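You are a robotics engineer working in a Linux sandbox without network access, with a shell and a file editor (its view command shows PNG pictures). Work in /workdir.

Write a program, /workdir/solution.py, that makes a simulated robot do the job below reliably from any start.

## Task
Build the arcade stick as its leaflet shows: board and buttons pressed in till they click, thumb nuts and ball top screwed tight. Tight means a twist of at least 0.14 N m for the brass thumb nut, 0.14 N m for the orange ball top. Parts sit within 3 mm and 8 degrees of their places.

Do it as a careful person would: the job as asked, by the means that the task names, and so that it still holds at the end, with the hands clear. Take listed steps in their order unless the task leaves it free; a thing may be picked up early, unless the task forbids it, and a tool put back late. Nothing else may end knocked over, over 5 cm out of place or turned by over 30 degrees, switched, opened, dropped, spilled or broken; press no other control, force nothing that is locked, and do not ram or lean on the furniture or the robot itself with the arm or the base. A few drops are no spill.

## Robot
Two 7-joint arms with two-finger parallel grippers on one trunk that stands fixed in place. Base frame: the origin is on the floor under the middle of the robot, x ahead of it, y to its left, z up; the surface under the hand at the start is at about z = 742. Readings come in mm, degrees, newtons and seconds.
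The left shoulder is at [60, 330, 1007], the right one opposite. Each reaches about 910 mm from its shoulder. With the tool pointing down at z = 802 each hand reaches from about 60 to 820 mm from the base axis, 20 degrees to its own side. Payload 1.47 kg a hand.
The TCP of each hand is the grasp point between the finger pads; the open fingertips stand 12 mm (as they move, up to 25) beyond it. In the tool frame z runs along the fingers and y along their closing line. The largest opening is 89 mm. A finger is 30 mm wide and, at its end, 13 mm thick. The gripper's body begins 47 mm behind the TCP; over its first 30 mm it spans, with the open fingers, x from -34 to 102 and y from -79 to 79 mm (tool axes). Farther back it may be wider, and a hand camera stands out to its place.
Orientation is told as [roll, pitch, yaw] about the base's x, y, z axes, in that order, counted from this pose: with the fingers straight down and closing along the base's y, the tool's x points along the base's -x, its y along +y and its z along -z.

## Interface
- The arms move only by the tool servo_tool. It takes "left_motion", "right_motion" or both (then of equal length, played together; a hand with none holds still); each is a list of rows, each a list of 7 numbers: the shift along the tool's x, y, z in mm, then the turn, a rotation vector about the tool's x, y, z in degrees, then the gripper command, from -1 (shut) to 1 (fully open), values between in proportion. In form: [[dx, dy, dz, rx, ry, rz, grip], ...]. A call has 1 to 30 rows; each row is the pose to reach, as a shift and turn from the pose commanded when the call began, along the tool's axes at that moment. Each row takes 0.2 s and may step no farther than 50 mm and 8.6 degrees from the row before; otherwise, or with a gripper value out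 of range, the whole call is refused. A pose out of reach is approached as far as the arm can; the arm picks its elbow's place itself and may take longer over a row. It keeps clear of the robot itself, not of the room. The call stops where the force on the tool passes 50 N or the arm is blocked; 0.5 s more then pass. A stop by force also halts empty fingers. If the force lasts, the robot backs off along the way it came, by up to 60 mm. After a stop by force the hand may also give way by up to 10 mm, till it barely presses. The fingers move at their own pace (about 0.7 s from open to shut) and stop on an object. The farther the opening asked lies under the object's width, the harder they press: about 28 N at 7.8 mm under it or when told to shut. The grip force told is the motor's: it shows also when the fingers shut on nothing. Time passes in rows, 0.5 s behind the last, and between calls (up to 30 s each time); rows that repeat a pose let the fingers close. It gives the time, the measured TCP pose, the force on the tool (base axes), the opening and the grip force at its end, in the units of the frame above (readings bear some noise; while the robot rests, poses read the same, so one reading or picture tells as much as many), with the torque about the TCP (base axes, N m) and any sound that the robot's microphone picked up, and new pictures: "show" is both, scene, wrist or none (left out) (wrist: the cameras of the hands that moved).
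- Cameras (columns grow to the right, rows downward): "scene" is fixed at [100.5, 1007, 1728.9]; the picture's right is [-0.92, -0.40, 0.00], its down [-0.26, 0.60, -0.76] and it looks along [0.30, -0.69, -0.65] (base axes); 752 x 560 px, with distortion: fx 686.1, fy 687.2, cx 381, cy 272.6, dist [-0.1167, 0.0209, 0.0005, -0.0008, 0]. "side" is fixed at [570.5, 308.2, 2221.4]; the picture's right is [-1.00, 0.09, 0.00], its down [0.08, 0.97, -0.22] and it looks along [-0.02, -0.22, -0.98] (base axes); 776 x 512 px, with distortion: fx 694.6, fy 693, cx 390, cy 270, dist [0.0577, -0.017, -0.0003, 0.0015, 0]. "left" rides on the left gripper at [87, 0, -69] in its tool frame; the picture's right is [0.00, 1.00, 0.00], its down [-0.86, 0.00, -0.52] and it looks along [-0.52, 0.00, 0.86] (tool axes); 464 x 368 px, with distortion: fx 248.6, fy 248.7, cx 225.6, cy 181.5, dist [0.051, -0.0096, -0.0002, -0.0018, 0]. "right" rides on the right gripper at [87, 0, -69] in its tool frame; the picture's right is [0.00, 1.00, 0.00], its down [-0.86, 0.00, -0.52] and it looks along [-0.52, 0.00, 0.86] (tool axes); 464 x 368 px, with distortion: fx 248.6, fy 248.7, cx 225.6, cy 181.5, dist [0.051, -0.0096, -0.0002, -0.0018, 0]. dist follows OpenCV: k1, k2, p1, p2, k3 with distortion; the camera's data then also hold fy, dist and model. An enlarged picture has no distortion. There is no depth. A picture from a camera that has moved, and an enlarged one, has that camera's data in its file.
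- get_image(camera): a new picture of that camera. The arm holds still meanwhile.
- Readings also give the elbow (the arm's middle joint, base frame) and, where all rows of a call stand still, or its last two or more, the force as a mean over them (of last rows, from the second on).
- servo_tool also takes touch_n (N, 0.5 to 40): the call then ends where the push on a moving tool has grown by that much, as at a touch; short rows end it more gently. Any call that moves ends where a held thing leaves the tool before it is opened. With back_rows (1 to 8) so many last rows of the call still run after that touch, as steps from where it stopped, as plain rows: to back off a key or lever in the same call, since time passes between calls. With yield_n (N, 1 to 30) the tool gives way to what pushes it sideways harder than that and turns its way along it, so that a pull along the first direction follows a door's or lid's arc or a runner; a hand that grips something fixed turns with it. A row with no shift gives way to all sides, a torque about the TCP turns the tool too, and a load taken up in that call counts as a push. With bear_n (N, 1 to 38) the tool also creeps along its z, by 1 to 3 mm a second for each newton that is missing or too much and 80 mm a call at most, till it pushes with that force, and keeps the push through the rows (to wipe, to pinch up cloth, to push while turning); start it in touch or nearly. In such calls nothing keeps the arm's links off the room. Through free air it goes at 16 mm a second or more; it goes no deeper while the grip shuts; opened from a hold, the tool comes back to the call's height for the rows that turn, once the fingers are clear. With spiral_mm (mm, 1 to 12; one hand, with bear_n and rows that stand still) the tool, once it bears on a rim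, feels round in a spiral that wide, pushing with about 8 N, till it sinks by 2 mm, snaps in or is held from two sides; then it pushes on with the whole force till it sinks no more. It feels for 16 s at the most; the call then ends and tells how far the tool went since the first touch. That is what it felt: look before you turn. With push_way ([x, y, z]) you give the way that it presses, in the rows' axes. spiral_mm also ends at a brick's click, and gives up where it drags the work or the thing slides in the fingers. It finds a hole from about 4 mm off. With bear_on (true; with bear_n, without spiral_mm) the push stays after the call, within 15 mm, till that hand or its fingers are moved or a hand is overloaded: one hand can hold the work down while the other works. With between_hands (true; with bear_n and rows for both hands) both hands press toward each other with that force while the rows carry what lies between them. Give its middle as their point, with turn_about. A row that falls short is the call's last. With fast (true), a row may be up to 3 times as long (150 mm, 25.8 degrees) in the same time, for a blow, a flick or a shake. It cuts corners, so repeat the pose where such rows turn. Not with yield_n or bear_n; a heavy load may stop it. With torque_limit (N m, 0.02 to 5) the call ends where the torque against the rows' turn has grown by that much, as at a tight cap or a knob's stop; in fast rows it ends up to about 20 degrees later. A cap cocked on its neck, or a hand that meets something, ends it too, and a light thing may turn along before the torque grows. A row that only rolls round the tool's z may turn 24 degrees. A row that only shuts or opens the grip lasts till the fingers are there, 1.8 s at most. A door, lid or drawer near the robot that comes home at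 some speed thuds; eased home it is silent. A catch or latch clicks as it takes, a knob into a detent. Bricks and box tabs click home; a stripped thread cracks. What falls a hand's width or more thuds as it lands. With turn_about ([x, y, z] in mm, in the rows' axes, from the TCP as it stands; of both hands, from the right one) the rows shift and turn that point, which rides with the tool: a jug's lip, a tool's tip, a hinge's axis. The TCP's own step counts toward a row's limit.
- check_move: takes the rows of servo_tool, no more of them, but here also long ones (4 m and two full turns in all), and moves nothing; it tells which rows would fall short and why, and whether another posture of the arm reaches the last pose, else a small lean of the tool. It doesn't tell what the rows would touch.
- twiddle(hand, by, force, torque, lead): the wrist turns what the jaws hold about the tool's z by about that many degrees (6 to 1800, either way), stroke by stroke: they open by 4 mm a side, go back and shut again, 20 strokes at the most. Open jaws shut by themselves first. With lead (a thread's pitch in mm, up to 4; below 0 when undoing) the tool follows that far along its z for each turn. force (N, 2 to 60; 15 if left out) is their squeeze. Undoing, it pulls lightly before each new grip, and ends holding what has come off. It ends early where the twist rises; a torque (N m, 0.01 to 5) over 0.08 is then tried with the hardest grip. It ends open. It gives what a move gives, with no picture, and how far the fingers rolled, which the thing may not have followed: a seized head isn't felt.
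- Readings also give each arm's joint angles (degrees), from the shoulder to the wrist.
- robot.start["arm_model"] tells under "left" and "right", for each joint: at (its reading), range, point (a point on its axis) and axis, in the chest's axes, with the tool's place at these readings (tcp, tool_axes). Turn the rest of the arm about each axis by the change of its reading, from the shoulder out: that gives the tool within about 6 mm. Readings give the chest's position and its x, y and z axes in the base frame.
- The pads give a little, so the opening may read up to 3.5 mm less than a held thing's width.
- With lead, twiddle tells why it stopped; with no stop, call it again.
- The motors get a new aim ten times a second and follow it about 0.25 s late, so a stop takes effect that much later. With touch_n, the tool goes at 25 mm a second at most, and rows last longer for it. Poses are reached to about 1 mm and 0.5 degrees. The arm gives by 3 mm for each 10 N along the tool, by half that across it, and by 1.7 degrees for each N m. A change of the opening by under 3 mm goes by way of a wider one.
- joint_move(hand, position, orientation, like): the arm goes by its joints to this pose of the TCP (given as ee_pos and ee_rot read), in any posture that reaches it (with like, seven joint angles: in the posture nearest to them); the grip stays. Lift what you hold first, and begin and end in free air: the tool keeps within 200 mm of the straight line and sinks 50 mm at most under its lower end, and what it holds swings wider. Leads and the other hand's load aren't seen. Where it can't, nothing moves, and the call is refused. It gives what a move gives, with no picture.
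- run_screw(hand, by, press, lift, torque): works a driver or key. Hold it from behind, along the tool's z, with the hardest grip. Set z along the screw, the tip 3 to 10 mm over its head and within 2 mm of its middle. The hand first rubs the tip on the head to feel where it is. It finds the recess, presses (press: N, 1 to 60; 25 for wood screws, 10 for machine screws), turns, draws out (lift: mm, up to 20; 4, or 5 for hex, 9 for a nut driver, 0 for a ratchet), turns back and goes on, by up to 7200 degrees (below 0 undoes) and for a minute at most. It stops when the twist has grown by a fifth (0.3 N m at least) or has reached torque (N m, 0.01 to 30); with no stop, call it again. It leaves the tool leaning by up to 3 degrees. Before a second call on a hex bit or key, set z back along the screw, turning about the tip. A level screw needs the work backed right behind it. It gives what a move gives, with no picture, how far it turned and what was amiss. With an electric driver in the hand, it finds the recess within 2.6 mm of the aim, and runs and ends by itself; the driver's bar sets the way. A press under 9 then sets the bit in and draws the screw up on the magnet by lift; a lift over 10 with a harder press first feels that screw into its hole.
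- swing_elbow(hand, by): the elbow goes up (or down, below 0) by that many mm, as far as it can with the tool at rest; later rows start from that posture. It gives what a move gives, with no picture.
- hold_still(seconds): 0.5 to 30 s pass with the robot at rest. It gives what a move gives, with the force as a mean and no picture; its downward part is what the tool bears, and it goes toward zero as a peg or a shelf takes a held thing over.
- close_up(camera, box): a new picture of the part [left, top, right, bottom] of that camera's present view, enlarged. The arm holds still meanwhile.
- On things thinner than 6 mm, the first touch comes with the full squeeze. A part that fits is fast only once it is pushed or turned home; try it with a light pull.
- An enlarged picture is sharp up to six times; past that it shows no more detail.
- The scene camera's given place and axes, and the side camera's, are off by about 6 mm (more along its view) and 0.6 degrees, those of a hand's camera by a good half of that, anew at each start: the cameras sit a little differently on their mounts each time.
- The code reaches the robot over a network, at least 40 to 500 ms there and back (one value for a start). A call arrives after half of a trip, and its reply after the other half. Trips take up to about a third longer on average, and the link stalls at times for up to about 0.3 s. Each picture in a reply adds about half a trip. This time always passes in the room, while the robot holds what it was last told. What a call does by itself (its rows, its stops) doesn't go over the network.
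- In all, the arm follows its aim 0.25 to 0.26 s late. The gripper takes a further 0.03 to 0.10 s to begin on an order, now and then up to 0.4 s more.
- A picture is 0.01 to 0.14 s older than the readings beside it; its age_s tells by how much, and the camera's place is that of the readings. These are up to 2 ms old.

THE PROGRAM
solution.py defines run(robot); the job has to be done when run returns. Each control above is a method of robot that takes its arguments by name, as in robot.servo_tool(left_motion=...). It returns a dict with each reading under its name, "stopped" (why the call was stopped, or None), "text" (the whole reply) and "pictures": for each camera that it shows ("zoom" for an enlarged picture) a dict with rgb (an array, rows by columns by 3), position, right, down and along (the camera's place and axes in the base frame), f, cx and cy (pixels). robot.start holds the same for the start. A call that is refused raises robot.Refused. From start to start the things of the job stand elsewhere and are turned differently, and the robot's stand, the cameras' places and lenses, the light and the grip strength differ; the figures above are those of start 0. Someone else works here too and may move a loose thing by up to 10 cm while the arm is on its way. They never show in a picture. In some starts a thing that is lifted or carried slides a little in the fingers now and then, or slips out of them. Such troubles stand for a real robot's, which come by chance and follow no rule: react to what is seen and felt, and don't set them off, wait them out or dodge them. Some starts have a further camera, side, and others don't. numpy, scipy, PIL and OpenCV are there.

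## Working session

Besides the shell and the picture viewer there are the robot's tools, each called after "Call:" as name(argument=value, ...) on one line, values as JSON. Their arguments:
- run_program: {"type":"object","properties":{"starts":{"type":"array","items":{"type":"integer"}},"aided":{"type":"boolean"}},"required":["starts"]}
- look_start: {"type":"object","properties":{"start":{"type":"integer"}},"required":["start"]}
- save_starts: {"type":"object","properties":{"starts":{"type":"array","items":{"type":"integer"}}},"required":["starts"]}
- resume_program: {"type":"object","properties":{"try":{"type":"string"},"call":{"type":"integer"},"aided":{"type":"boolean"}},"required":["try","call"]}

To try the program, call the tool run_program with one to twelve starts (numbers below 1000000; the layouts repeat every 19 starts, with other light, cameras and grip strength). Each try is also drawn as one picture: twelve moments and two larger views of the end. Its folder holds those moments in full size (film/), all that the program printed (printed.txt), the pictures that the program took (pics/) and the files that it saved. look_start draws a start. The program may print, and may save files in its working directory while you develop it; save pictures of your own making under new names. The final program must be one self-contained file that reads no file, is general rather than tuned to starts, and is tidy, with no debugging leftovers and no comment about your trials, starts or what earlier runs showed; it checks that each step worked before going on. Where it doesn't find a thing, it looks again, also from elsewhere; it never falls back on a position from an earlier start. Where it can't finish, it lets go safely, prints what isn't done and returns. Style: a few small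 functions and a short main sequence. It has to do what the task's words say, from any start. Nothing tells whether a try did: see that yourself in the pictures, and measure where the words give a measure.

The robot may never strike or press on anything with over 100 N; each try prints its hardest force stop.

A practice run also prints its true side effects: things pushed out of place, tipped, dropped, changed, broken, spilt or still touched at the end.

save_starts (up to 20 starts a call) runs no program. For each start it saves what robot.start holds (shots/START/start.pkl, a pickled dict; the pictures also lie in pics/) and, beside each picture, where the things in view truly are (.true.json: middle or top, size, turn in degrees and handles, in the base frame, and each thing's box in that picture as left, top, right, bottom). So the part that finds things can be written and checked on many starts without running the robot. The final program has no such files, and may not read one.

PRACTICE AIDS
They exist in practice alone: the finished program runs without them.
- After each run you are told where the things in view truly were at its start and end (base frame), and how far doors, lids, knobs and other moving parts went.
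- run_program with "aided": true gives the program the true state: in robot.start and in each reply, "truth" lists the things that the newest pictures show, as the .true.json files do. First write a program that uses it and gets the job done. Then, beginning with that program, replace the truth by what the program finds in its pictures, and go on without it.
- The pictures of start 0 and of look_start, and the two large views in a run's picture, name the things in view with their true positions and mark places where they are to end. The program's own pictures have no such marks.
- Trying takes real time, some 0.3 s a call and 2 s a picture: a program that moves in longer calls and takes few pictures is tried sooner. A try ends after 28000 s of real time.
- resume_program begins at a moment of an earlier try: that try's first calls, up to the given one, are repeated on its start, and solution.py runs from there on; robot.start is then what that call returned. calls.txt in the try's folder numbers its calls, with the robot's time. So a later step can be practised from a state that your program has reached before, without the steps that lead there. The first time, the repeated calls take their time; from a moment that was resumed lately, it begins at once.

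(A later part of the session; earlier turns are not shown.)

```bash
cd /workdir && sed -n 260,510p src/f_job.py; cat hooks.py
```

```text
        """Sees where the covered case is now, from where the hand stands."""
        part, level = self.landmark
        seen, quality = track(self.arm.look(), part, raised(self.case, level))
        self.case = raised(seen, -level) if quality > 0.9 * part.match else None
        if self.case is None:
            raise Setback("the case has moved")

    # Taking and carrying

    def advance(self, part, pose, goals):
        """Brings the part to one of the goals, or to where it is easier to take; gives the pose in which it is left."""
        self.bench.clear(part, pose)
        self.matches = [match for match in self.matches if not match.is_near(carry(pose, part.middle))]
        grasp, direct = self.go_to_best(self.ways_to_take(part, pose, goals))
        if self.take(grasp, pose):
            self.balked = []
            return self.insert(goals) if direct else self.set_down()
        self.balked.append(grasp.tool)
        return pose if len(self.balked) < 2 or part is PANEL else self.drag(part, pose)

    def ways_to_take(self, part, pose, goals):
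        """Options labelled with a grasp, and with whether it lets the part go straight to one of the goals."""
        floor = self.floor_under(part, pose)
        ways = grasps_for(part, pose, floor)
        costs = self.bench.crowding([way.tool for way in ways], [way.opening for way in ways], carry(pose, part.middle), floor)
        for (grasp, cost), arm in product(zip(ways, costs), self.arms):
            cost += grasp.risk + 80 * sum(abs(tool[:3, 1] @ grasp.tool[:3, 1]) > 0.7 for tool in self.balked)
            path = [raised(grasp.tool, 45), grasp.tool]
            if abs(grasp.pitch) < part.lean:
                for end in sorted((grasp.tool_for(self.case @ goal) for goal in goals), key=arm.strain)[:2]:
                    yield cost, arm, [*path, end], (grasp, True)
            if part is not PANEL:
                yield cost + 60 + 5 * grasp.lean_left + 180 - tilt_of(grasp.tool), arm, path, (grasp, False)

    def take(self, grasp, pose):
        """Has a last look at the part, and picks it up; tells whether it came up with the fingers."""
        arm, part = self.arm, grasp.part
        arm.work_fingers(grasp.opening)
        seen, quality = track(arm.look_at(part, pose), part, pose)
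        if quality < 0.8 * part.match:
            raise Setback(f"the {part.name} has moved")
        tool = nudged(grasp.tool, (seen - pose)[:3, 3])
        arm.settle(raised(tool, part.bite + min(12, part.height - part.band) + 4), 1.0)
        if arm.lower(tool, 4) > part.bite:
            return False
        if self.rig.reply["stopped"]:
            arm.move(raised(arm.pose, max(0, fingertip(grasp.width) - fingertip(arm.opening) - BRUSH)))
        arm.work_fingers(grasp.shut)
        grasp.held = inv(arm.pose) @ tool @ grasp.held
        if 3 < arm.opening < grasp.width + 8 and not arm.move(raised(arm.pose, 30), step=10, touch_n=12):
            with suppress(Setback):
                self.check_grasp(grasp)
                self.grasp = grasp
                return True
        arm.lower(raised(tool, 3), 4)
        arm.let_go()
        return False

    def drag(self, part, pose):
        """Slides a part that is hemmed in towards more room, with the shut fingertips on its top; gives its pose."""
        floor, top = self.floor_under(part, pose), np.r_[carry(pose, part.middle)[:2], part.shape.hull(pose)[:, 2].max()]
        shift, self.balked = self.bench.way_out(top, part.radius, floor), []
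        tools = [centred(tool_pose(top, yaw, pitch), (-pitch / 2, 0, fingertip(0)), top)
                 for yaw, pitch in product(ANY_TURN, (0, 30))]
        self.touch(tools, self.bench.crowding(tools, 0, top, floor) + [180 - tilt_of(tool) for tool in tools], 8, 3)
        self.arm.move(nudged(self.arm.pose, shift), step=3, bear_n=4)
        self.arm.move(raised(self.arm.pose, 25), step=8)
        return nudged(pose, 0.7 * shift)

    def touch(self, tools, costs, height, force):
        """Comes down with shut fingers from the height over one of the poses, till they push with the force."""
        for arm in self.arms:
            arm.set_opening(0)
        tool = self.go_to_best([(cost, arm, [raised(tool, 35), tool], tool)
                                for arm in self.arms for tool, cost in zip(tools, costs)])
        self.arm.settle(raised(tool, height), 1.0)
        self.arm.lower(raised(tool, -8), force)

    def check_grasp(self, grasp):
        """Makes sure that the part is still in the fingers, and sees how it sits there."""
        arm, part, guess = self.arm, grasp.part, self.arm.pose @ grasp.held
        if arm.opening < grasp.width / 2:
            raise Setback(f"the {part.name} has slipped out")
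        view = arm.look_at(part, guess)
        level, free = track(view, part, guess), max(free_fits([view], part, [guess]), key=lambda fit: fit[1])
        slid = abs(free[0] - level[0])[2, 3] > 1.6 or norm(turn_of(free[0] @ inv(level[0]))) > 2
        pose, quality = free if slid and free[1] > level[1] + 0.14 or part is PANEL else level
        if quality < 0.7 * part.match:
            raise Setback(f"the {part.name} isn't held as it should be")
        grasp.held = inv(arm.pose) @ pose

    def free_spots(self):
        """Poses of the tool, with costs, that stand the held part as upright as can be where both hands reach it."""
        opening, grasp, part = self.arm.opening, self.grasp, self.grasp.part
        room = CELL * cv2.distanceTransform(np.uint8(self.bench.heights == 0), cv2.DIST_L2, 5)[::10, ::10].ravel()
        spots = GRID[::10, ::10].reshape(-1, 3)
        costs = 2 * (part.radius + 35 - room).clip(0) + norm(spots - (500, 0, TABLE), axis=1) / 8
        for k in costs.argsort()[:24]:
            tools = [tool_pose(spots[k], yaw, np.clip(grasp.pitch, *PITCHES)) for yaw in ANY_TURN]
            tools = [centred(tool, carry(grasp.held, part.middle), spots[k]) for tool in tools]
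            height = above_table(tools[0], opening, part.shape.hull(tools[0] @ grasp.held))
            tools = [raised(tool, 0.5 - height) for tool in tools]
            yield from zip(costs[k] + self.bench.crowding(tools, opening + 10, spots[k]), tools)

    def set_down(self):
        """Stands the held part on a free spot, or lays the panel back where it was; gives its pose."""
        arm, grasp, part = self.arm, self.grasp, self.grasp.part
        spots = [(CROWDED, grasp.tool_for(self.last_seen))] if part is PANEL else self.free_spots()
        arm.lower(self.go_to_best([(cost, arm, [raised(tool, 45), tool], tool) for cost, tool in spots]), 4)
        pose = arm.pose @ grasp.held
        return self.release(levelled(part, pose) if tilt_of(pose) < 30 else pose)

    def release(self, pose):
        self.arm.let_go()
        self.grasp, self.last_seen = None, pose
        return pose

    # Putting together

    def insert(self, goals):
        """Brings the held part to one of the goals, which are poses in the case's frame, and lets it go there."""
        arm, grasp, part = self.arm, self.grasp, self.grasp.part
        entry, caught, free = part.depths
        tools = [grasp.tool_for(self.case @ goal) for goal in goals]
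        goal = self.go_to_best([(0, arm, [raised(tool, entry + 15), tool], goal) for tool, goal in zip(tools, goals)])
        self.rig.clicked = False
        for aim in AIMS:
            if self.covered:
                self.follow_case()
            self.check_grasp(grasp)
            tool = nudged(grasp.tool_for(self.case @ goal), aim)
            if 180 - tilt_of(tool) > part.lean + 10:
                raise Setback(f"the {part.name} has turned in the fingers")
            arm.settle(raised(tool, entry + 2), 0.4)
            if arm.feel_in(raised(tool, free), caught - free, part is WASHER) or self.rig.clicked:
                break
            arm.move(raised(arm.pose, 15), step=5)
        else:
            raise Setback(f"the {part.name} doesn't go in")
        pose = self.release(raised(self.case @ goal, 1.5 * bool(part.crown) + 4 * bool(part.lead)))
        if self.covered:
            self.follow_case()
        elif part is not PANEL:
            self.locate_case(self.case)
        return pose

    def press(self, part, seat):
        """Presses the part home with shut fingers till it clicks."""
        tcp = carry(seat, (part.crown + fingertip(0)) * UP)
        tools = [tool_pose(tcp, yaw_of(seat) + turn) for turn in ((0, 180) if part is BOARD else ANY_TURN)]
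        for force in (10, 25):
            if not self.rig.clicked:
                self.touch(tools, np.zeros(len(tools)), min(part.depths[1], 10) + 3, force)
        if not self.rig.clicked and self.inspect(part, seat)[2, 3] > seat[2, 3] + 0.7:
            raise Setback(f"the {part.name} didn't click")

    def screw(self, part, pose, place):
        """Turns the part down its thread till it is seated and tight."""
        tight, width = False, part.grips[0][1]
        for _ in range(4):
            tcp = carry(pose, (part.band - part.bite + 1 + fingertip(width)) * UP)
            tools = [(arm, arm.wound(tcp, 170)) for arm in self.arms]
            tool = self.go_to_best([(0, arm, [raised(tool, 35), tool], tool) for arm, tool in tools])
            arm = self.arm
            arm.set_opening(width + 12)
            arm.settle(raised(tool, part.height), 0.6)
            arm.lower(tool, 5)
            arm.work_fingers(0)
            if tight:
                arm.twiddle(-240, force=40, lead=-part.lead)
                arm.work_fingers(0)
            arm.bear(3)
            tight = arm.tighten(part.lead)
            arm.let_go()
            self.case = nudged(self.case, (arm.pose - tool)[:3, 3] * (1, 1, 0))
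            self.follow_case()
            pose = self.inspect(part, self.case @ frame(place))
            if tight and pose[2, 3] < TABLE + place[2] + 1.8:
                return
        raise Setback(f"the {part.name} doesn't come tight")

    def mount(self, part, place):
        """Brings a part to its place, if need be by way of the bench, and makes it fast there."""
        for arm in self.arms:
            if arm.is_twisted:
                arm.park()
        self.bench.stamp_case(self.case, self.done)
        pose = self.find(part)
        for _ in range(9):
            self.last_seen, seat = pose, self.case @ frame(place)
            if is_seated(part, pose, seat):
                return self.fasten(part, pose, place)
            # The wrist can't give the panel half a turn in one grasp, so then it is first laid crosswise on the case.
            crosswise = part is PANEL and abs(yaw_of(inv(seat) @ pose)) > 130
            goals = CROSSWISE if crosswise else [upright(place, turn) for turn in part.turns]
            pose = self.inspect(part, self.advance(part, pose, goals))
        raise Setback(f"the {part.name} doesn't go into its place")

    def fasten(self, part, pose, place):
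        if part.crown:
            self.press(part, self.case @ frame(place))
        if part.lead:
            self.screw(part, pose, place)
        if part is PANEL:
            self.case = raised(pose, -RIM)
        if part is SLEEVE:
            self.shaft = (carry(inv(self.case), carry(pose, part.middle)) - place) * (1, 1, 0)

    # Recovering

    def empty_hand(self):
        if self.grasp and self.arm.opening > 3:
            self.set_down()
        self.grasp = None

    def build_in(self, part, place):
        """Does one step of the leaflet; after each setback it looks over the bench and tries again."""
        self.rig.clicked, self.last_seen, self.visited, self.balked = False, None, [], []
        for self.setbacks in range(TRIES):
            try:
                self.empty_hand()
                if not self.is_calibrated or self.setbacks:
                    self.survey()
                self.mount(part, place + self.shaft)
                return self.done.append((part, place))
            except Setback as setback:
                if self.setbacks == TRIES - 1:
                    raise
                print(f"Looking again: {setback}.")

    def withdraw(self):
        for step in (self.empty_hand, *[arm.park for arm in self.arms]):
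            with suppress(Setback):
                step()


def run(robot):
    job = Job(robot)
    try:
        for part, place in STEPS:
            job.build_in(part, place)
        print("The arcade stick is built.")
    except Setback as setback:
        print(f"Stopped, since {setback}. Not done: {', '.join(part.name for part, _ in STEPS[len(job.done):])}.")
    job.withdraw()


# ======== development hooks
import time, pickle, traceback, sys
np.set_printoptions(suppress=True,linewidth=200,precision=1)
LOG=open('log.txt','w'); T0=time.time(); NK=[0]; RIG=[None]; LIMIT=[9000]; JOB=[None]
class TimeUp(BaseException): pass
def log(*a): print(*a,file=LOG,flush=True)
def P(pose): return f'{pose[:3,3].round(2).tolist()} yaw {yaw_of(pose):.1f} tilt {tilt_of(pose):.1f}'
def extra(r): return ' | '.join(l for l in r['text'].split('\n') if not re.match(r'(left|right)_|chest|t:|(left|right) joints|stops so far',l))
def draw(v,E=None,s=1.0):
    im=v.rgb.copy()
    if E is not None and len(E):
      for u,w in v.project(E[:,:3]):
        if abs(u)<3000 and abs(w)<3000: cv2.circle(im,(int(u*16),int(w*16)),12,(255,0,255),-1,cv2.LINE_AA,4)
    return im[...,::-1]
def pack(v): return dict(rgb=cv2.imencode('.jpg',v.rgb,[cv2.IMWRITE_JPEG_QUALITY,96,cv2.IMWRITE_JPEG_SAMPLING_FACTOR,cv2.IMWRITE_JPEG_SAMPLING_FACTOR_444])[1],f=v.f,centre=v.centre,tool=v.tool,opening=v.opening,arm=v.arm.name,mount=v.arm.mount,gains=v.arm.gains)
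def keep(tag,views,part,guess,pose,q,**more):
    NK[0]+=1; name=f'k{NK[0]:03d}_{tag}_{part.name.split()[0]}'
    cv2.imwrite(name+'.jpg',np.hstack([draw(v,placed(pose,v.outline(part.shape,pose))) for v in views]))
    pickle.dump(dict(views=[pack(v) for v in views],part=part.name,guess=guess,pose=pose,q=q,**more),open(name+'.pkl','wb'))
    c=JOB[0].case if JOB[0] else None
    rel=f' in case {(inv(c)@pose)[:3,3].round(1).tolist()}' if c is not None and JOB[0].on_case(pose[:3,3]+5*UP) else ''
    log(f'  {name} q {q:.2f} {P(pose)} moved {(pose-guess)[:3,3].round(2).tolist()}{rel}')
def _wrap():
    global identify,track,free_fits
    ask0,id0,track0,bf0,init0=Rig.ask,identify,track,free_fits,Setback.__init__
    def ask(self,control,**a):
        if time.time()-T0>LIMIT[0]: raise TimeUp()
        RIG[0]=self; r=ask0(self,control,**a)
        if control=='close_up': return r
        if control=='check_move':
            if 'every row' not in r['text']: log('    check',list(a)[0][:5],r['text'][:230].replace('\n',' '))
            return r
        h=a.get('hand') or list(a)[0].split('_')[0]; who='<'.join(f.name for f in traceback.extract_stack()[-2:-8:-1] if f.name not in('call','play','move','ask','best','<genexpr>'))
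        log(f"    t{r['t']:.0f} [{time.time()-T0:.0f}] {h[0]} {who[:34]} {r[h+'_ee_pos']} {r[h+'_ee_rot']} F{r[h+'_force']} o{r[h+'_opening']} j{np.round(r[h+'_joint angles']).astype(int).tolist()} {extra(r)}")
        return r
    Rig.ask=ask
    def identify(views,part,guess,floor):
        pose,q=id0(views,part,guess,floor); keep('id',views,part,guess,pose,q,floor=floor); return pose,q
    def track(view,part,guess,*a):
        pose,q=track0(view,part,guess,*a); keep(sys._getframe(1).f_code.co_name,[view],part,guess,pose,q); return pose,q
    def free_fits(views,part,guesses,floor=0):
        fits=bf0(views,part,guesses,floor); pose,q=max(fits,key=lambda f:f[1])
        if sys._getframe(1).f_code.co_name=='check_grasp': log(f'      free q {q:.2f} {P(pose)} moved {(pose-guesses[0])[:3,3].round(2).tolist()}')
        return fits
    def init(self,*a): log('SETBACK',*a); init0(self,*a)
    Setback.__init__=init
    scan0,survey0,mount0,cal0,best0=Job.scan,Job.survey,Job.mount,Arm.calibrate,Job.go_to_best
    def scan(self):
        JOB[0]=self; views=scan0(self); NK[0]+=1; self.sname=f'k{NK[0]:03d}_survey'; pickle.dump(dict(views=[pack(v) for v in views]),open(self.sname+'0.pkl','wb')); return views
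    def survey(self):
        try: survey0(self)
        finally:
            if self.is_calibrated:
                pickle.dump(dict(mounts={a.name:a.mount for a in self.arms},case=self.case,done=len(self.done)),open(self.sname+'1.pkl','wb'))
                cv2.imwrite(self.sname+'.png',cv2.applyColorMap(np.uint8(np.sqrt(self.bench.heights.clip(0,300)/300)*255),cv2.COLORMAP_TURBO)[::-1,::-1])
                for part in dict.fromkeys(m.part for m in self.matches): log(' found',part.name,[(m.pose[:3,3].round().astype(int).tolist(),round(tilt_of(m.pose)),round(float(m.score),2)) for m in self.matches if m.part is part])
    def mount(self,part,place):
        log(f'STEP {len(self.done)} {part.name} {place} t{self.rig.reply["t"]:.0f} [{time.time()-T0:.0f}] cpu {time.process_time():.0f}'); mount0(self,part,place); log('DONE',part.name,'case',P(self.case))
    def calibrate(self,panel):
        m=self.mount; log('calibrate',self.name,P(panel)); look0=self.look; V=[]
        self.look=lambda *a:(V.append(look0(*a)),V[-1])[1]
        p=panel
        try: p=cal0(self,panel)
        finally:
            del self.look
            if V: keep('cal',V,PANEL,panel,p,0,mount0=m)
        log('calibrated',P(p),'mount',(inv(m)@self.mount)[:3,3],turn_of(inv(m)@self.mount)); return p
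    def best(self,options):
        options=list(options); o=sorted(options,key=lambda o:o[0]); log('   options',sys._getframe(1).f_code.co_name,[(round(min(9999,float(x[0]))),x[1].name[0],round(heading_of(x[2][0])),round(180-tilt_of(x[2][0])),*([x[3][1]] if isinstance(x[3],tuple) else [])) for x in o[:4]]); return best0(self,options)
    Job.scan,Job.survey,Job.mount,Arm.calibrate,Job.go_to_best=scan,survey,mount,calibrate,best
_wrap()
_run=run
def run(robot):
    s=min(range(19),key=lambda k:norm(np.subtract(LAYOUTS[k],robot.start['left_ee_pos']))); log('layout',s)
    variant(s,robot)
    try: _run(robot)
    except TimeUp: log('TIME UP'); print('time up at step',len(JOB[0].done))
    except Exception: log(traceback.format_exc()); print(traceback.format_exc()[-400:])
    log(f'END t{RIG[0].reply["t"]:.0f} [{time.time()-T0:.0f}] cpu {time.process_time():.0f}')
def variant(s,robot): pass
```

Call:
run_program(starts=[0,2,6,1,3,5,7,9,10,13])

```text
start 0: the program ran to its end; ended at 1394 s after 568 calls; force stops 0; side effects: none; picture: runs/026_start0/film.png
truly, at the start (base frame, mm): arcade stick case middle [375.0, -163.0, 775.0], turned -90.0 degrees; lever unit middle [523.0, -57.0, 783.0], turned -90.0 degrees; top panel middle [380.0, 115.0, 763.0], turned -90.0 degrees; orange shaft sleeve middle [458.0, 290.0, 757.0], turned 15.0 degrees; black dust washer middle [575.0, 148.0, 763.0], turned 90.0 degrees; green encoder board middle [567.0, 62.0, 766.0], turned -90.0 degrees; brass thumb nut middle [665.0, 253.0, 748.0], turned 161.0 degrees; brass thumb nut middle [531.0, 306.0, 750.0], turned 68.0 degrees; brass thumb nut middle [400.0, 278.0, 748.0], turned -171.0 degrees; brass thumb nut middle [671.0, 324.0, 748.0], turned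 -62.0 degrees; red arcade button middle [718.0, -419.0, 759.0], turned 163.0 degrees; red arcade button middle [583.0, -352.0, 759.0], turned -109.0 degrees; yellow arcade button middle [598.0, -104.0, 759.0], turned 165.0 degrees; yellow arcade button middle [517.0, -363.0, 759.0], turned 47.0 degrees; green arcade button middle [555.0, -185.0, 759.0], turned 87.0 degrees; green arcade button middle [624.0, -281.0, 759.0], turned -156.0 degrees
truly, at the end (base frame, mm): arcade stick case middle [375.0, -163.0, 775.0], turned -90.0 degrees; lever unit middle [370.0, -82.0, 790.0], turned -180.0 degrees; top panel middle [375.0, -163.0, 793.0], turned -90.0 degrees; orange shaft sleeve middle [458.0, 290.0, 757.0], turned 15.0 degrees; black dust washer middle [575.0, 148.0, 763.0], turned 90.0 degrees; green encoder board middle [568.0, 63.0, 766.0], turned -90.0 degrees; brass thumb nut middle [665.0, 253.0, 748.0], turned 161.0 degrees; brass thumb nut middle [531.0, 306.0, 750.0], turned 67.0 degrees; brass thumb nut middle [400.0, 278.0, 748.0], turned -171.0 degrees; brass thumb nut middle [671.0, 324.0, 748.0], turned -62.0 degrees; red arcade button middle [718.0, -419.0, 759.0], turned 163.0 degrees; red arcade button middle [583.0, -352.0, 759.0], turned -109.0 degrees; yellow arcade button middle [598.0, -104.0, 759.0], turned 165.0 degrees; yellow arcade button middle [517.0, -363.0, 759.0], turned 47.0 degrees; green arcade button middle [555.0, -185.0, 759.0], turned 87.0 degrees; green arcade button middle [624.0, -281.0, 759.0], turned -156.0 degrees
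Looking again: the lever unit has moved.
Looking again: the lever unit has slipped out.
Looking again: the lever unit has slipped out.
Looking again: the lever unit has moved.
Looking again: the top panel has slipped out.
Stopped, since the test is over. Not done: board, thumb nut, thumb nut, thumb nut, thumb nut, red button, red button, yellow button, yellow button, green button, green button, blue button, blue button, white button, white button, sleeve, dust washer, ball top.

start 2: the program ran to its end; ended at 1074 s after 461 calls; force stops 0; side effects: none; picture: runs/026_start2/film.png
truly, at the start (base frame, mm): arcade stick case middle [384.0, -181.0, 775.0], turned -88.0 degrees; lever unit middle [539.0, -21.0, 783.0], turned -90.0 degrees; top panel middle [358.0, 116.0, 763.0], turned -99.0 degrees; orange shaft sleeve middle [635.0, -6.0, 757.0], turned 22.0 degrees; black dust washer middle [575.0, 148.0, 763.0], turned 90.0 degrees; green encoder board middle [567.0, 62.0, 766.0], turned -90.0 degrees; brass thumb nut middle [563.0, 409.0, 748.0], turned -149.0 degrees; brass thumb nut middle [639.0, 164.0, 748.0], turned 18.0 degrees; brass thumb nut middle [652.0, 311.0, 748.0], turned -88.0 degrees; brass thumb nut middle [581.0, -119.0, 748.0], turned 37.0 degrees; red arcade button middle [607.0, -185.0, 759.0], turned 79.0 degrees; red arcade button middle [694.0, -240.0, 759.0], turned 152.0 degrees; yellow arcade button middle [517.0, -174.0, 759.0], turned 143.0 degrees; yellow arcade button middle [517.0, -336.0, 759.0], turned -93.0 degrees; green arcade button middle [418.0, -390.0, 759.0], turned 169.0 degrees; green arcade button middle [517.0, -98.0, 759.0], turned -160.0 degrees
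truly, at the end (base frame, mm): arcade stick case middle [383.0, -182.0, 775.0], turned -87.0 degrees; lever unit middle [376.0, -102.0, 790.0], turned -177.0 degrees; top panel middle [383.0, -182.0, 793.0], turned -87.0 degrees; orange shaft sleeve middle [635.0, -6.0, 757.0], turned 22.0 degrees; black dust washer middle [571.0, 146.0, 763.0], turned 91.0 degrees; green encoder board middle [564.0, 60.0, 766.0], turned -89.0 degrees; brass thumb nut middle [563.0, 409.0, 748.0], turned -149.0 degrees; brass thumb nut middle [639.0, 164.0, 748.0], turned 18.0 degrees; brass thumb nut middle [652.0, 311.0, 748.0], turned -88.0 degrees; brass thumb nut middle [581.0, -119.0, 748.0], turned 37.0 degrees; red arcade button middle [607.0, -185.0, 759.0], turned 79.0 degrees; red arcade button middle [694.0, -240.0, 759.0], turned 152.0 degrees; yellow arcade button middle [517.0, -174.0, 759.0], turned 143.0 degrees; yellow arcade button middle [517.0, -336.0, 759.0], turned -93.0 degrees; green arcade button middle [418.0, -390.0, 759.0], turned 169.0 degrees; green arcade button middle [517.0, -98.0, 759.0], turned -160.0 degrees
Looking again: the lever unit has slipped out.
Looking again: the lever unit has slipped out.
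Looking again: the top panel has slipped out.
Stopped, since the test is over. Not done: board, thumb nut, thumb nut, thumb nut, thumb nut, red button, red button, yellow button, yellow button, green button, green button, blue button, blue button, white button, white button, sleeve, dust washer, ball top.

start 6: the program ran to its end; ended at 922 s after 426 calls; force stops 0; side effects: none; picture: runs/026_start6/film.png
truly, at the start (base frame, mm): arcade stick case middle [424.0, -134.0, 775.0], turned -93.0 degrees; lever unit middle [664.0, -39.0, 783.0], turned -85.0 degrees; top panel middle [419.0, 203.0, 763.0], turned -85.0 degrees; orange shaft sleeve middle [621.0, 244.0, 765.0], turned 177.0 degrees; black dust washer middle [625.0, 198.0, 763.0], turned 90.0 degrees; green encoder board middle [617.0, 112.0, 766.0], turned -90.0 degrees; brass thumb nut middle [614.0, 282.0, 756.0], turned 17.0 degrees; brass thumb nut middle [702.0, 197.0, 748.0], turned -22.0 degrees; brass thumb nut middle [726.0, 292.0, 748.0], turned 174.0 degrees; brass thumb nut middle [636.0, 381.0, 748.0], turned -127.0 degrees; red arcade button middle [655.0, -119.0, 759.0], turned -171.0 degrees; red arcade button middle [707.0, -191.0, 759.0], turned -101.0 degrees; yellow arcade button middle [571.0, -33.0, 759.0], turned -179.0 degrees; yellow arcade button middle [569.0, -223.0, 759.0], turned 36.0 degrees; green arcade button middle [730.0, -295.0, 759.0], turned 117.0 degrees; green arcade button middle [556.0, -294.0, 759.0], turned -103.0 degrees
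truly, at the end (base frame, mm): arcade stick case middle [424.0, -134.0, 775.0], turned -93.0 degrees; lever unit middle [424.0, -54.0, 790.0], turned 177.0 degrees; top panel middle [424.0, -134.0, 793.0], turned -92.0 degrees; orange shaft sleeve middle [621.0, 244.0, 765.0], turned 177.0 degrees; black dust washer middle [625.0, 198.0, 763.0], turned 90.0 degrees; green encoder board middle [617.0, 112.0, 766.0], turned -90.0 degrees; brass thumb nut middle [614.0, 282.0, 756.0], turned 17.0 degrees; brass thumb nut middle [702.0, 197.0, 748.0], turned -22.0 degrees; brass thumb nut middle [726.0, 292.0, 748.0], turned 174.0 degrees; brass thumb nut middle [636.0, 381.0, 748.0], turned -127.0 degrees; red arcade button middle [657.0, -124.0, 759.0], turned -169.0 degrees; red arcade button middle [707.0, -191.0, 759.0], turned -101.0 degrees; yellow arcade button middle [571.0, -33.0, 759.0], turned -179.0 degrees; yellow arcade button middle [569.0, -223.0, 759.0], turned 36.0 degrees; green arcade button middle [730.0, -295.0, 759.0], turned 117.0 degrees; green arcade button middle [556.0, -294.0, 759.0], turned -103.0 degrees
Looking again: the lever unit has slipped out.
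Looking again: the lever unit has slipped out.
Looking again: the top panel has slipped out.
Stopped, since the test is over. Not done: board, thumb nut, thumb nut, thumb nut, thumb nut, red button, red button, yellow button, yellow button, green button, green button, blue button, blue button, white button, white button, sleeve, dust washer, ball top.

start 1: the program ran to its end; ended at 895 s after 370 calls; force stops 0; side effects: none; picture: runs/026_start1/film.png
truly, at the start (base frame, mm): arcade stick case middle [342.0, -184.0, 775.0], turned -94.0 degrees; lever unit middle [483.0, -36.0, 783.0], turned -85.0 degrees; top panel middle [305.0, 109.0, 763.0], turned -85.0 degrees; orange shaft sleeve middle [422.0, 10.0, 757.0], turned -39.0 degrees; black dust washer middle [525.0, 148.0, 763.0], turned 90.0 degrees; green encoder board middle [517.0, 62.0, 766.0], turned -90.0 degrees; brass thumb nut middle [350.0, 315.0, 748.0], turned 138.0 degrees; brass thumb nut middle [560.0, 327.0, 748.0], turned -42.0 degrees; brass thumb nut middle [599.0, 243.0, 748.0], turned -108.0 degrees; brass thumb nut middle [511.0, -109.0, 748.0], turned 28.0 degrees; red arcade button middle [538.0, -197.0, 759.0], turned -152.0 degrees; red arcade button middle [545.0, -264.0, 759.0], turned 100.0 degrees; yellow arcade button middle [464.0, -111.0, 759.0], turned 90.0 degrees; yellow arcade button middle [450.0, -439.0, 759.0], turned 61.0 degrees; green arcade button middle [389.0, -380.0, 759.0], turned -67.0 degrees; green arcade button middle [585.0, -54.0, 759.0], turned -59.0 degrees
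truly, at the end (base frame, mm): arcade stick case middle [342.0, -184.0, 775.0], turned -94.0 degrees; lever unit middle [483.0, -36.0, 783.0], turned -85.0 degrees; top panel middle [342.0, -184.0, 793.0], turned -94.0 degrees; orange shaft sleeve middle [449.0, -6.0, 748.0], turned -71.0 degrees; black dust washer middle [525.0, 148.0, 763.0], turned 90.0 degrees; green encoder board middle [517.0, 62.0, 766.0], turned -90.0 degrees; brass thumb nut middle [350.0, 315.0, 748.0], turned 138.0 degrees; brass thumb nut middle [560.0, 327.0, 748.0], turned -42.0 degrees; brass thumb nut middle [599.0, 243.0, 748.0], turned -108.0 degrees; brass thumb nut middle [511.0, -109.0, 748.0], turned 28.0 degrees; red arcade button middle [538.0, -197.0, 759.0], turned -152.0 degrees; red arcade button middle [545.0, -264.0, 759.0], turned 100.0 degrees; yellow arcade button middle [464.0, -111.0, 759.0], turned 90.0 degrees; yellow arcade button middle [450.0, -439.0, 759.0], turned 61.0 degrees; green arcade button middle [389.0, -380.0, 759.0], turned -67.0 degrees; green arcade button middle [585.0, -54.0, 759.0], turned -59.0 degrees
Looking again: the top panel has slipped out.
Looking again: the top panel has slipped out.
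Looking again: the right hand didn't get there: stopped in row 8 (right hand): the arm was blocked (arm near the robot's body); the commanded pose is now the measured one.
Stopped, since the test is over. Not done: lever unit, board, thumb nut, thumb nut, thumb nut, thumb nut, red button, red button, yellow button, yellow button, green button, green button, blue button, blue button, white button, white button, sleeve, dust washer, ball top.

start 3: the program ran to its end; ended at 769 s after 354 calls; force stops 0; side effects: none; picture: runs/026_start3/film.png
truly, at the start (base frame, mm): arcade stick case middle [376.0, -121.0, 775.0], turned -91.0 degrees; lever unit middle [546.0, -116.0, 783.0], turned 4.0 degrees; top panel middle [348.0, 173.0, 763.0], turned -98.0 degrees; orange shaft sleeve middle [494.0, 177.0, 765.0], turned -83.0 degrees; black dust washer middle [575.0, 248.0, 763.0], turned 90.0 degrees; green encoder board middle [567.0, 162.0, 766.0], turned -90.0 degrees; brass thumb nut middle [586.0, 384.0, 756.0], turned 150.0 degrees; brass thumb nut middle [620.0, 338.0, 748.0], turned 112.0 degrees; brass thumb nut middle [435.0, 364.0, 748.0], turned -167.0 degrees; brass thumb nut middle [631.0, 204.0, 748.0], turned -57.0 degrees; red arcade button middle [500.0, 75.0, 759.0], turned -69.0 degrees; red arcade button middle [625.0, -112.0, 759.0], turned 78.0 degrees; yellow arcade button middle [587.0, -16.0, 759.0], turned -35.0 degrees; yellow arcade button middle [442.0, -309.0, 759.0], turned -6.0 degrees; green arcade button middle [630.0, -197.0, 759.0], turned -99.0 degrees; green arcade button middle [679.0, -311.0, 759.0], turned 113.0 degrees
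truly, at the end (base frame, mm): arcade stick case middle [376.0, -121.0, 775.0], turned -91.0 degrees; lever unit middle [546.0, -116.0, 783.0], turned 4.0 degrees; top panel middle [375.0, -122.0, 793.0], turned -91.0 degrees; orange shaft sleeve middle [494.0, 177.0, 765.0], turned -83.0 degrees; black dust washer middle [575.0, 248.0, 763.0], turned 90.0 degrees; green encoder board middle [567.0, 162.0, 766.0], turned -90.0 degrees; brass thumb nut middle [586.0, 384.0, 756.0], turned 150.0 degrees; brass thumb nut middle [620.0, 338.0, 748.0], turned 112.0 degrees; brass thumb nut middle [435.0, 364.0, 748.0], turned -167.0 degrees; brass thumb nut middle [631.0, 204.0, 748.0], turned -57.0 degrees; red arcade button middle [500.0, 75.0, 759.0], turned -69.0 degrees; red arcade button middle [625.0, -112.0, 759.0], turned 78.0 degrees; yellow arcade button middle [587.0, -16.0, 759.0], turned -35.0 degrees; yellow arcade button middle [442.0, -309.0, 759.0], turned -6.0 degrees; green arcade button middle [630.0, -197.0, 759.0], turned -99.0 degrees; green arcade button middle [679.0, -311.0, 759.0], turned 113.0 degrees
Looking again: the top panel has slipped out.
Looking again: the top panel has slipped out.
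Looking again: the top panel has slipped out.
Stopped, since the test is over. Not done: lever unit, board, thumb nut, thumb nut, thumb nut, thumb nut, red button, red button, yellow button, yellow button, green button, green button, blue button, blue button, white button, white button, sleeve, dust washer, ball top.

start 5: the program ran to its end; ended at 894 s after 395 calls; force stops 0; side effects: none; picture: runs/026_start5/film.png
truly, at the start (base frame, mm): arcade stick case middle [363.0, -236.0, 775.0], turned 85.0 degrees; lever unit middle [518.0, -98.0, 783.0], turned -6.0 degrees; top panel middle [382.0, 64.0, 763.0], turned -90.0 degrees; orange shaft sleeve middle [522.0, 21.0, 765.0], turned 65.0 degrees; black dust washer middle [569.0, 111.0, 763.0], turned 91.0 degrees; green encoder board middle [562.0, 24.0, 766.0], turned -89.0 degrees; brass thumb nut middle [556.0, 199.0, 756.0], turned 33.0 degrees; brass thumb nut middle [626.0, 131.0, 748.0], turned -84.0 degrees; brass thumb nut middle [689.0, 220.0, 748.0], turned -116.0 degrees; brass thumb nut middle [509.0, 118.0, 756.0], turned 93.0 degrees; red arcade button middle [709.0, -367.0, 759.0], turned -57.0 degrees; red arcade button middle [633.0, -506.0, 759.0], turned 13.0 degrees; yellow arcade button middle [561.0, -179.0, 759.0], turned 85.0 degrees; yellow arcade button middle [606.0, -437.0, 759.0], turned -112.0 degrees; green arcade button middle [540.0, -403.0, 759.0], turned 83.0 degrees; green arcade button middle [632.0, -170.0, 759.0], turned 98.0 degrees
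truly, at the end (base frame, mm): arcade stick case middle [363.0, -236.0, 775.0], turned 85.0 degrees; lever unit middle [518.0, -98.0, 783.0], turned -6.0 degrees; top panel middle [363.0, -236.0, 793.0], turned 85.0 degrees; orange shaft sleeve middle [522.0, 21.0, 765.0], turned 65.0 degrees; black dust washer middle [569.0, 111.0, 763.0], turned 91.0 degrees; green encoder board middle [562.0, 24.0, 766.0], turned -89.0 degrees; brass thumb nut middle [556.0, 199.0, 756.0], turned 33.0 degrees; brass thumb nut middle [626.0, 131.0, 748.0], turned -84.0 degrees; brass thumb nut middle [689.0, 220.0, 748.0], turned -116.0 degrees; brass thumb nut middle [509.0, 118.0, 756.0], turned 93.0 degrees; red arcade button middle [709.0, -367.0, 759.0], turned -57.0 degrees; red arcade button middle [633.0, -506.0, 759.0], turned 13.0 degrees; yellow arcade button middle [561.0, -179.0, 759.0], turned 85.0 degrees; yellow arcade button middle [606.0, -437.0, 759.0], turned -112.0 degrees; green arcade button middle [540.0, -403.0, 759.0], turned 83.0 degrees; green arcade button middle [632.0, -170.0, 759.0], turned 98.0 degrees
Looking again: the top panel has slipped out.
Looking again: the top panel has slipped out.
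Looking again: the top panel has slipped out.
Stopped, since the test is over. Not done: lever unit, board, thumb nut, thumb nut, thumb nut, thumb nut, red button, red button, yellow button, yellow button, green button, green button, blue button, blue button, white button, white button, sleeve, dust washer, ball top.

start 7: the program ran to its end; ended at 776 s after 386 calls; force stops 0; side effects: none; picture: runs/026_start7/film.png
truly, at the start (base frame, mm): arcade stick case middle [375.0, -125.0, 775.0], turned -87.0 degrees; lever unit middle [518.0, 22.0, 783.0], turned 104.0 degrees; top panel middle [385.0, 194.0, 763.0], turned -90.0 degrees; orange shaft sleeve middle [714.0, 293.0, 757.0], turned -4.0 degrees; black dust washer middle [575.0, 198.0, 763.0], turned 90.0 degrees; green encoder board middle [567.0, 112.0, 766.0], turned -90.0 degrees; brass thumb nut middle [444.0, 373.0, 748.0], turned -71.0 degrees; brass thumb nut middle [614.0, 375.0, 748.0], turned 98.0 degrees; brass thumb nut middle [650.0, 288.0, 748.0], turned 36.0 degrees; brass thumb nut middle [559.0, -48.0, 748.0], turned 118.0 degrees; red arcade button middle [573.0, -249.0, 759.0], turned 99.0 degrees; red arcade button middle [628.0, -34.0, 759.0], turned -147.0 degrees; yellow arcade button middle [635.0, -165.0, 759.0], turned -24.0 degrees; yellow arcade button middle [585.0, -363.0, 759.0], turned 119.0 degrees; green arcade button middle [492.0, -298.0, 759.0], turned -47.0 degrees; green arcade button middle [579.0, -112.0, 759.0], turned 172.0 degrees
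truly, at the end (base frame, mm): arcade stick case middle [375.0, -125.0, 775.0], turned -87.0 degrees; lever unit middle [367.0, -45.0, 790.0], turned -177.0 degrees; top panel middle [375.0, -125.0, 793.0], turned -87.0 degrees; orange shaft sleeve middle [367.0, -45.0, 806.0], turned -118.0 degrees; black dust washer middle [366.0, -45.0, 796.0], turned -73.0 degrees; green encoder board middle [567.0, 112.0, 766.0], turned -90.0 degrees; brass thumb nut middle [444.0, 373.0, 748.0], turned -71.0 degrees; brass thumb nut middle [614.0, 375.0, 748.0], turned 98.0 degrees; brass thumb nut middle [650.0, 288.0, 748.0], turned 36.0 degrees; brass thumb nut middle [559.0, -48.0, 748.0], turned 118.0 degrees; red arcade button middle [573.0, -249.0, 759.0], turned 99.0 degrees; red arcade button middle [628.0, -34.0, 759.0], turned -147.0 degrees; yellow arcade button middle [635.0, -165.0, 759.0], turned -24.0 degrees; yellow arcade button middle [585.0, -363.0, 759.0], turned 119.0 degrees; green arcade button middle [492.0, -298.0, 759.0], turned -47.0 degrees; green arcade button middle [579.0, -112.0, 759.0], turned 172.0 degrees
Looking again: the left hand didn't get there: stopped in row 9 (left hand): the held thing left the tool; the commanded pose is now the measured one.
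Stopped, since the test is over. Not done: board, thumb nut, thumb nut, thumb nut, thumb nut, red button, red button, yellow button, yellow button, green button, green button, blue button, blue button, white button, white button, ball top.

start 9: the program ran to its end; ended at 1012 s after 520 calls; force stops 0; side effects: none; picture: runs/026_start9/film.png
truly, at the start (base frame, mm): arcade stick case middle [422.0, -324.0, 775.0], turned -86.0 degrees; lever unit middle [697.0, -446.0, 783.0], turned -92.0 degrees; top panel middle [404.0, -36.0, 763.0], turned -86.0 degrees; orange shaft sleeve middle [736.0, 132.0, 757.0], turned 59.0 degrees; black dust washer middle [622.0, 51.0, 763.0], turned 91.0 degrees; green encoder board middle [615.0, -35.0, 766.0], turned -89.0 degrees; brass thumb nut middle [558.0, 143.0, 756.0], turned 46.0 degrees; brass thumb nut middle [796.0, 218.0, 748.0], turned -20.0 degrees; brass thumb nut middle [700.0, 12.0, 748.0], turned -30.0 degrees; brass thumb nut middle [729.0, 233.0, 748.0], turned -28.0 degrees; red arcade button middle [586.0, -267.0, 759.0], turned 5.0 degrees; red arcade button middle [640.0, -535.0, 759.0], turned 3.0 degrees; yellow arcade button middle [557.0, -201.0, 759.0], turned -84.0 degrees; yellow arcade button middle [617.0, -417.0, 759.0], turned 18.0 degrees; green arcade button middle [589.0, -334.0, 759.0], turned 28.0 degrees; green arcade button middle [698.0, -299.0, 759.0], turned 164.0 degrees
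truly, at the end (base frame, mm): arcade stick case middle [422.0, -324.0, 775.0], turned -86.0 degrees; lever unit middle [412.0, -245.0, 790.0], turned 4.0 degrees; top panel middle [422.0, -324.0, 793.0], turned -86.0 degrees; orange shaft sleeve middle [412.0, -245.0, 806.0], turned -12.0 degrees; black dust washer middle [412.0, -244.0, 796.0], turned 82.0 degrees; green encoder board middle [615.0, -35.0, 766.0], turned -89.0 degrees; brass thumb nut middle [558.0, 143.0, 756.0], turned 46.0 degrees; brass thumb nut middle [796.0, 218.0, 748.0], turned -20.0 degrees; brass thumb nut middle [700.0, 12.0, 748.0], turned -30.0 degrees; brass thumb nut middle [729.0, 233.0, 748.0], turned -28.0 degrees; red arcade button middle [586.0, -267.0, 759.0], turned 5.0 degrees; red arcade button middle [640.0, -535.0, 759.0], turned 3.0 degrees; yellow arcade button middle [557.0, -201.0, 759.0], turned -84.0 degrees; yellow arcade button middle [617.0, -417.0, 759.0], turned 18.0 degrees; green arcade button middle [589.0, -334.0, 759.0], turned 28.0 degrees; green arcade button middle [698.0, -299.0, 759.0], turned 164.0 degrees
Looking again: the right hand didn't get there: stopped in row 14 (right hand): the held thing left the tool; the commanded pose is now the measured one.
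Stopped, since the test is over. Not done: board, thumb nut, thumb nut, thumb nut, thumb nut, red button, red button, yellow button, yellow button, green button, green button, blue button, blue button, white button, white button, ball top.

start 10: the program ran to its end; ended at 1217 s after 619 calls; force stops 0; side effects: none; picture: runs/026_start10/film.png
truly, at the start (base frame, mm): arcade stick case middle [323.0, -187.0, 775.0], turned -92.0 degrees; lever unit middle [459.0, -81.0, 783.0], turned 177.0 degrees; top panel middle [309.0, 119.0, 763.0], turned -92.0 degrees; orange shaft sleeve middle [426.0, 57.0, 757.0], turned -7.0 degrees; black dust washer middle [552.0, 120.0, 763.0], turned 89.0 degrees; green encoder board middle [543.0, 35.0, 766.0], turned -91.0 degrees; brass thumb nut middle [523.0, 346.0, 748.0], turned 129.0 degrees; brass thumb nut middle [481.0, 275.0, 752.0], turned 147.0 degrees; brass thumb nut middle [546.0, 157.0, 756.0], turned 127.0 degrees; brass thumb nut middle [370.0, 340.0, 748.0], turned 156.0 degrees; red arcade button middle [511.0, -164.0, 759.0], turned -100.0 degrees; red arcade button middle [457.0, -175.0, 759.0], turned 176.0 degrees; yellow arcade button middle [280.0, -373.0, 759.0], turned -137.0 degrees; yellow arcade button middle [358.0, -409.0, 759.0], turned 6.0 degrees; green arcade button middle [492.0, -259.0, 759.0], turned -57.0 degrees; green arcade button middle [544.0, -101.0, 759.0], turned 73.0 degrees
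truly, at the end (base frame, mm): arcade stick case middle [323.0, -187.0, 775.0], turned -92.0 degrees; lever unit middle [459.0, -81.0, 783.0], turned 177.0 degrees; top panel middle [324.0, -187.0, 793.0], turned -92.0 degrees; orange shaft sleeve middle [426.0, 57.0, 757.0], turned -7.0 degrees; black dust washer middle [553.0, 120.0, 763.0], turned 89.0 degrees; green encoder board middle [543.0, 35.0, 766.0], turned -91.0 degrees; brass thumb nut middle [395.0, -71.0, 806.0], turned -54.0 degrees; brass thumb nut middle [251.0, -302.0, 806.0], turned 73.0 degrees; brass thumb nut middle [387.0, -307.0, 806.0], turned 122.0 degrees; brass thumb nut middle [259.0, -66.0, 806.0], turned 50.0 degrees; red arcade button middle [511.0, -164.0, 759.0], turned -100.0 degrees; red arcade button middle [457.0, -175.0, 759.0], turned 176.0 degrees; yellow arcade button middle [280.0, -373.0, 759.0], turned -137.0 degrees; yellow arcade button middle [358.0, -409.0, 759.0], turned 6.0 degrees; green arcade button middle [492.0, -259.0, 759.0], turned -57.0 degrees; green arcade button middle [544.0, -101.0, 759.0], turned 73.0 degrees
Looking again: the left hand didn't get there: stopped in row 18 (left hand): the held thing left the tool; the commanded pose is now the measured one.
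Looking again: the left hand didn't get there: stopped in row 7 (left hand): the held thing left the tool; the commanded pose is now the measured one.
Looking again: no thumb nut is in sight.
Stopped, since the test is over. Not done: lever unit, board, red button, red button, yellow button, yellow button, green button, green button, blue button, blue button, white button, white button, sleeve, dust washer, ball top.

start 13: the program ran to its end; ended at 669 s after 328 calls; force stops 0; side effects: none; picture: runs/026_start13/film.png
truly, at the start (base frame, mm): arcade stick case middle [332.0, -62.0, 775.0], turned 90.0 degrees; lever unit middle [477.0, 50.0, 783.0], turned -85.0 degrees; top panel middle [309.0, 225.0, 763.0], turned -97.0 degrees; orange shaft sleeve middle [573.0, 279.0, 757.0], turned -60.0 degrees; black dust washer middle [525.0, 248.0, 763.0], turned 90.0 degrees; green encoder board middle [517.0, 162.0, 766.0], turned -90.0 degrees; brass thumb nut middle [613.0, 318.0, 748.0], turned 54.0 degrees; brass thumb nut middle [447.0, 188.0, 756.0], turned -97.0 degrees; brass thumb nut middle [461.0, 446.0, 748.0], turned -72.0 degrees; brass thumb nut middle [562.0, 324.0, 753.0], turned -88.0 degrees; red arcade button middle [459.0, -271.0, 759.0], turned 94.0 degrees; red arcade button middle [651.0, -225.0, 759.0], turned 136.0 degrees; yellow arcade button middle [552.0, 83.0, 759.0], turned -136.0 degrees; yellow arcade button middle [522.0, -140.0, 759.0], turned -131.0 degrees; green arcade button middle [466.0, -44.0, 759.0], turned 153.0 degrees; green arcade button middle [455.0, -195.0, 759.0], turned -86.0 degrees
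truly, at the end (base frame, mm): arcade stick case middle [332.0, -62.0, 775.0], turned 90.0 degrees; lever unit middle [477.0, 50.0, 783.0], turned -85.0 degrees; top panel middle [333.0, -63.0, 793.0], turned 90.0 degrees; orange shaft sleeve middle [573.0, 279.0, 757.0], turned -60.0 degrees; black dust washer middle [525.0, 248.0, 763.0], turned 90.0 degrees; green encoder board middle [517.0, 162.0, 766.0], turned -90.0 degrees; brass thumb nut middle [399.0, -181.0, 806.0], turned 175.0 degrees; brass thumb nut middle [265.0, 56.0, 806.0], turned -170.0 degrees; brass thumb nut middle [263.0, -180.0, 806.0], turned 167.0 degrees; brass thumb nut middle [401.0, 55.0, 806.0], turned -107.0 degrees; red arcade button middle [459.0, -271.0, 759.0], turned 94.0 degrees; red arcade button middle [651.0, -225.0, 759.0], turned 136.0 degrees; yellow arcade button middle [552.0, 83.0, 759.0], turned -136.0 degrees; yellow arcade button middle [522.0, -140.0, 759.0], turned -131.0 degrees; green arcade button middle [466.0, -44.0, 759.0], turned 153.0 degrees; green arcade button middle [455.0, -195.0, 759.0], turned -86.0 degrees
Stopped, since the test is over. Not done: lever unit, board, red button, red button, yellow button, yellow button, green button, green button, blue button, blue button, white button, white button, sleeve, dust washer, ball top.
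```

```bash
cd /workdir && python3 sm.py 026 | cut -c1-260
```

```text
0 pre: 0l:! 0l:!R<thud>! 0l:R<thud>! 0l:! 0l:DS 1t:R! 1t:!
1 pre: 0t:R! 0t:!R<thud>! 0t:R[travel<go_to]!J 0t:!!
2 pre: 0l:R<thud>! 0l:!DR! 0l:![lower<take]DS 1t:R! 1t:!S!
3 pre: 0t:R<thud>! 0t:R! 0t:R<thud>! 0t:S!
5 pre: 0t:R<thud>! 0t:R!J 0t:R<thud>!J 0t:S!
6 pre: 0l:R! 0l:R<thud>! 0l:D 1t:R! 1t:!S!
7 pre: 0l: 1t:S 2s:S 3d:RDRD[lower<take]R<thud>[travel<go_to]!D 3d:RD[lower<take]!
9 pre: 0l:S 1t: 2s:S 3d:RDRD[take<advan][lower<take][take<advan][lower<touch][take<advan][take<advan][lower<touch]R[travel<go_to]!D 3d:[take<advan][take<advan][lower<touch]RD[lower<take]!
10 pre: 0t: 1t:<thud>[travel<go_to]! 1t:![travel<go_to]! 1t:![lower<take][lower<take][lower<touch][lower<take][lower<take][lower<touch]D 2t:!!!! 2t: 3t: 4t:DS!
13 pre: 0t:JJ 1t: 2t: 3t: 4t:D!
```

```bash
cd /workdir && cat ctx.sh lg.sh; grep -n "SETBACK\|STEP\|DONE\|thud" runs/026_start10/log.txt | cut -c1-260; echo; grep -n "SETBACK\|STEP\|DONE\|DROP" runs/026_start1/log.txt | cut -c1-260
```

```text
#!/bin/bash
# ctx.sh RUN START PATTERN BEFORE AFTER [WIDTH]
grep -v "scan<\|^ found\|options\|park<" runs/$1_start$2/log.txt | sed -E 's/ j\[[^]]*\]//; s/ \[[0-9]+\] / /; s/; the commanded pose.*//; s/the force on the tool changed by as much as was asked/TOUCH/' | grep -B$4 -A$5 -m${7:-1} -E "$3" | cut -c1-${6:-190}
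#!/bin/bash
# lg.sh RUN START STEP N [EXCLUDE]
awk "/^STEP $3 /{f=1} f" runs/$1_start$2/log.txt | grep -v "scan<\|^ found\|park<\|${5:-options}" | sed -E 's/ j\[[^]]*\]//; s/ \[[0-9]+\] / /; s/; the commanded pose.*//; s/the force on the tool changed by as much as was asked/TOUCH/; s/<go_to_best//; s/<mount//g' | cut -c1-170 | head -$4
77:STEP 0 top panel [ 0.  0. 50.] t190 [428] cpu 50
115:DONE top panel case [323.42, -187.45, 742.0] yaw -91.9 tilt 0.0
116:STEP 1 thumb nut [-118.   68.   53.] t278 [523] cpu 53
134:    t307 [560] l travel<go_to_best [417.9, 6.5, 890.4] [-1.5, -0.3, 80.8] F[-1.2, -1.6, 0.0] o0.0 j[15, 8, 28, 122, -6, 50, -52] heard: thud | stopped in row 18 (left hand): the held thing left the tool; the commanded pose is now the measured one
135:SETBACK the left hand didn't get there: stopped in row 18 (left hand): the held thing left the tool; the commanded pose is now the measured one
176:STEP 1 thumb nut [-118.   68.   53.] t393 [748] cpu 96
185:SETBACK the thumb nut isn't where it was expected
204:SETBACK the left hand didn't get there: stopped in row 7 (left hand): the held thing left the tool; the commanded pose is now the measured one
244:STEP 1 thumb nut [-118.   68.   53.] t557 [1011] cpu 142
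251:SETBACK the thumb nut isn't where it was expected
367:DONE thumb nut case [323.22, -187.01, 742.0] yaw -91.9 tilt 0.0
368:STEP 2 thumb nut [-118.  -68.   53.] t841 [1349] cpu 166
374:SETBACK the thumb nut isn't where it was expected
380:SETBACK the thumb nut isn't where it was expected
386:SETBACK the thumb nut isn't where it was expected
387:SETBACK no thumb nut is in sight
427:STEP 2 thumb nut [-118.  -68.   53.] t964 [1546] cpu 224
462:DONE thumb nut case [323.51, -187.4, 742.0] yaw -91.9 tilt 0.0
463:STEP 3 thumb nut [118.  68.  53.] t1042 [1624] cpu 228
502:DONE thumb nut case [323.9, -187.39, 742.0] yaw -91.9 tilt 0.0
503:STEP 4 thumb nut [118. -68.  53.] t1100 [1685] cpu 232
570:DONE thumb nut case [323.59, -187.58, 742.0] yaw -91.9 tilt 0.0
571:SETBACK the test is over

72:STEP 0 top panel [ 0.  0. 50.] t193 [394] cpu 48
93:DROP top panel [304.0, 92.7, 861.19] yaw -75.2 tilt 5.6
98:SETBACK the top panel has slipped out
141:STEP 0 top panel [ 0.  0. 50.] t368 [689] cpu 92
149:SETBACK the top panel isn't where it was expected
167:DROP top panel [297.33, 95.72, 876.75] yaw -67.7 tilt 0.4
172:SETBACK the top panel has slipped out
213:STEP 0 top panel [ 0.  0. 50.] t565 [1032] cpu 155
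230:DROP top panel [296.88, 68.34, 851.07] yaw -49.8 tilt 8.5
235:SETBACK the right hand didn't get there: stopped in row 8 (right hand): the arm was blocked (arm near the robot's body); the commanded pose is now the measured one
279:STEP 0 top panel [ 0.  0. 50.] t756 [1347] cpu 228
286:SETBACK the top panel isn't where it was expected
324:DONE top panel case [341.55, -184.17, 742.0] yaw -93.7 tilt 0.0
325:SETBACK the test is over
```

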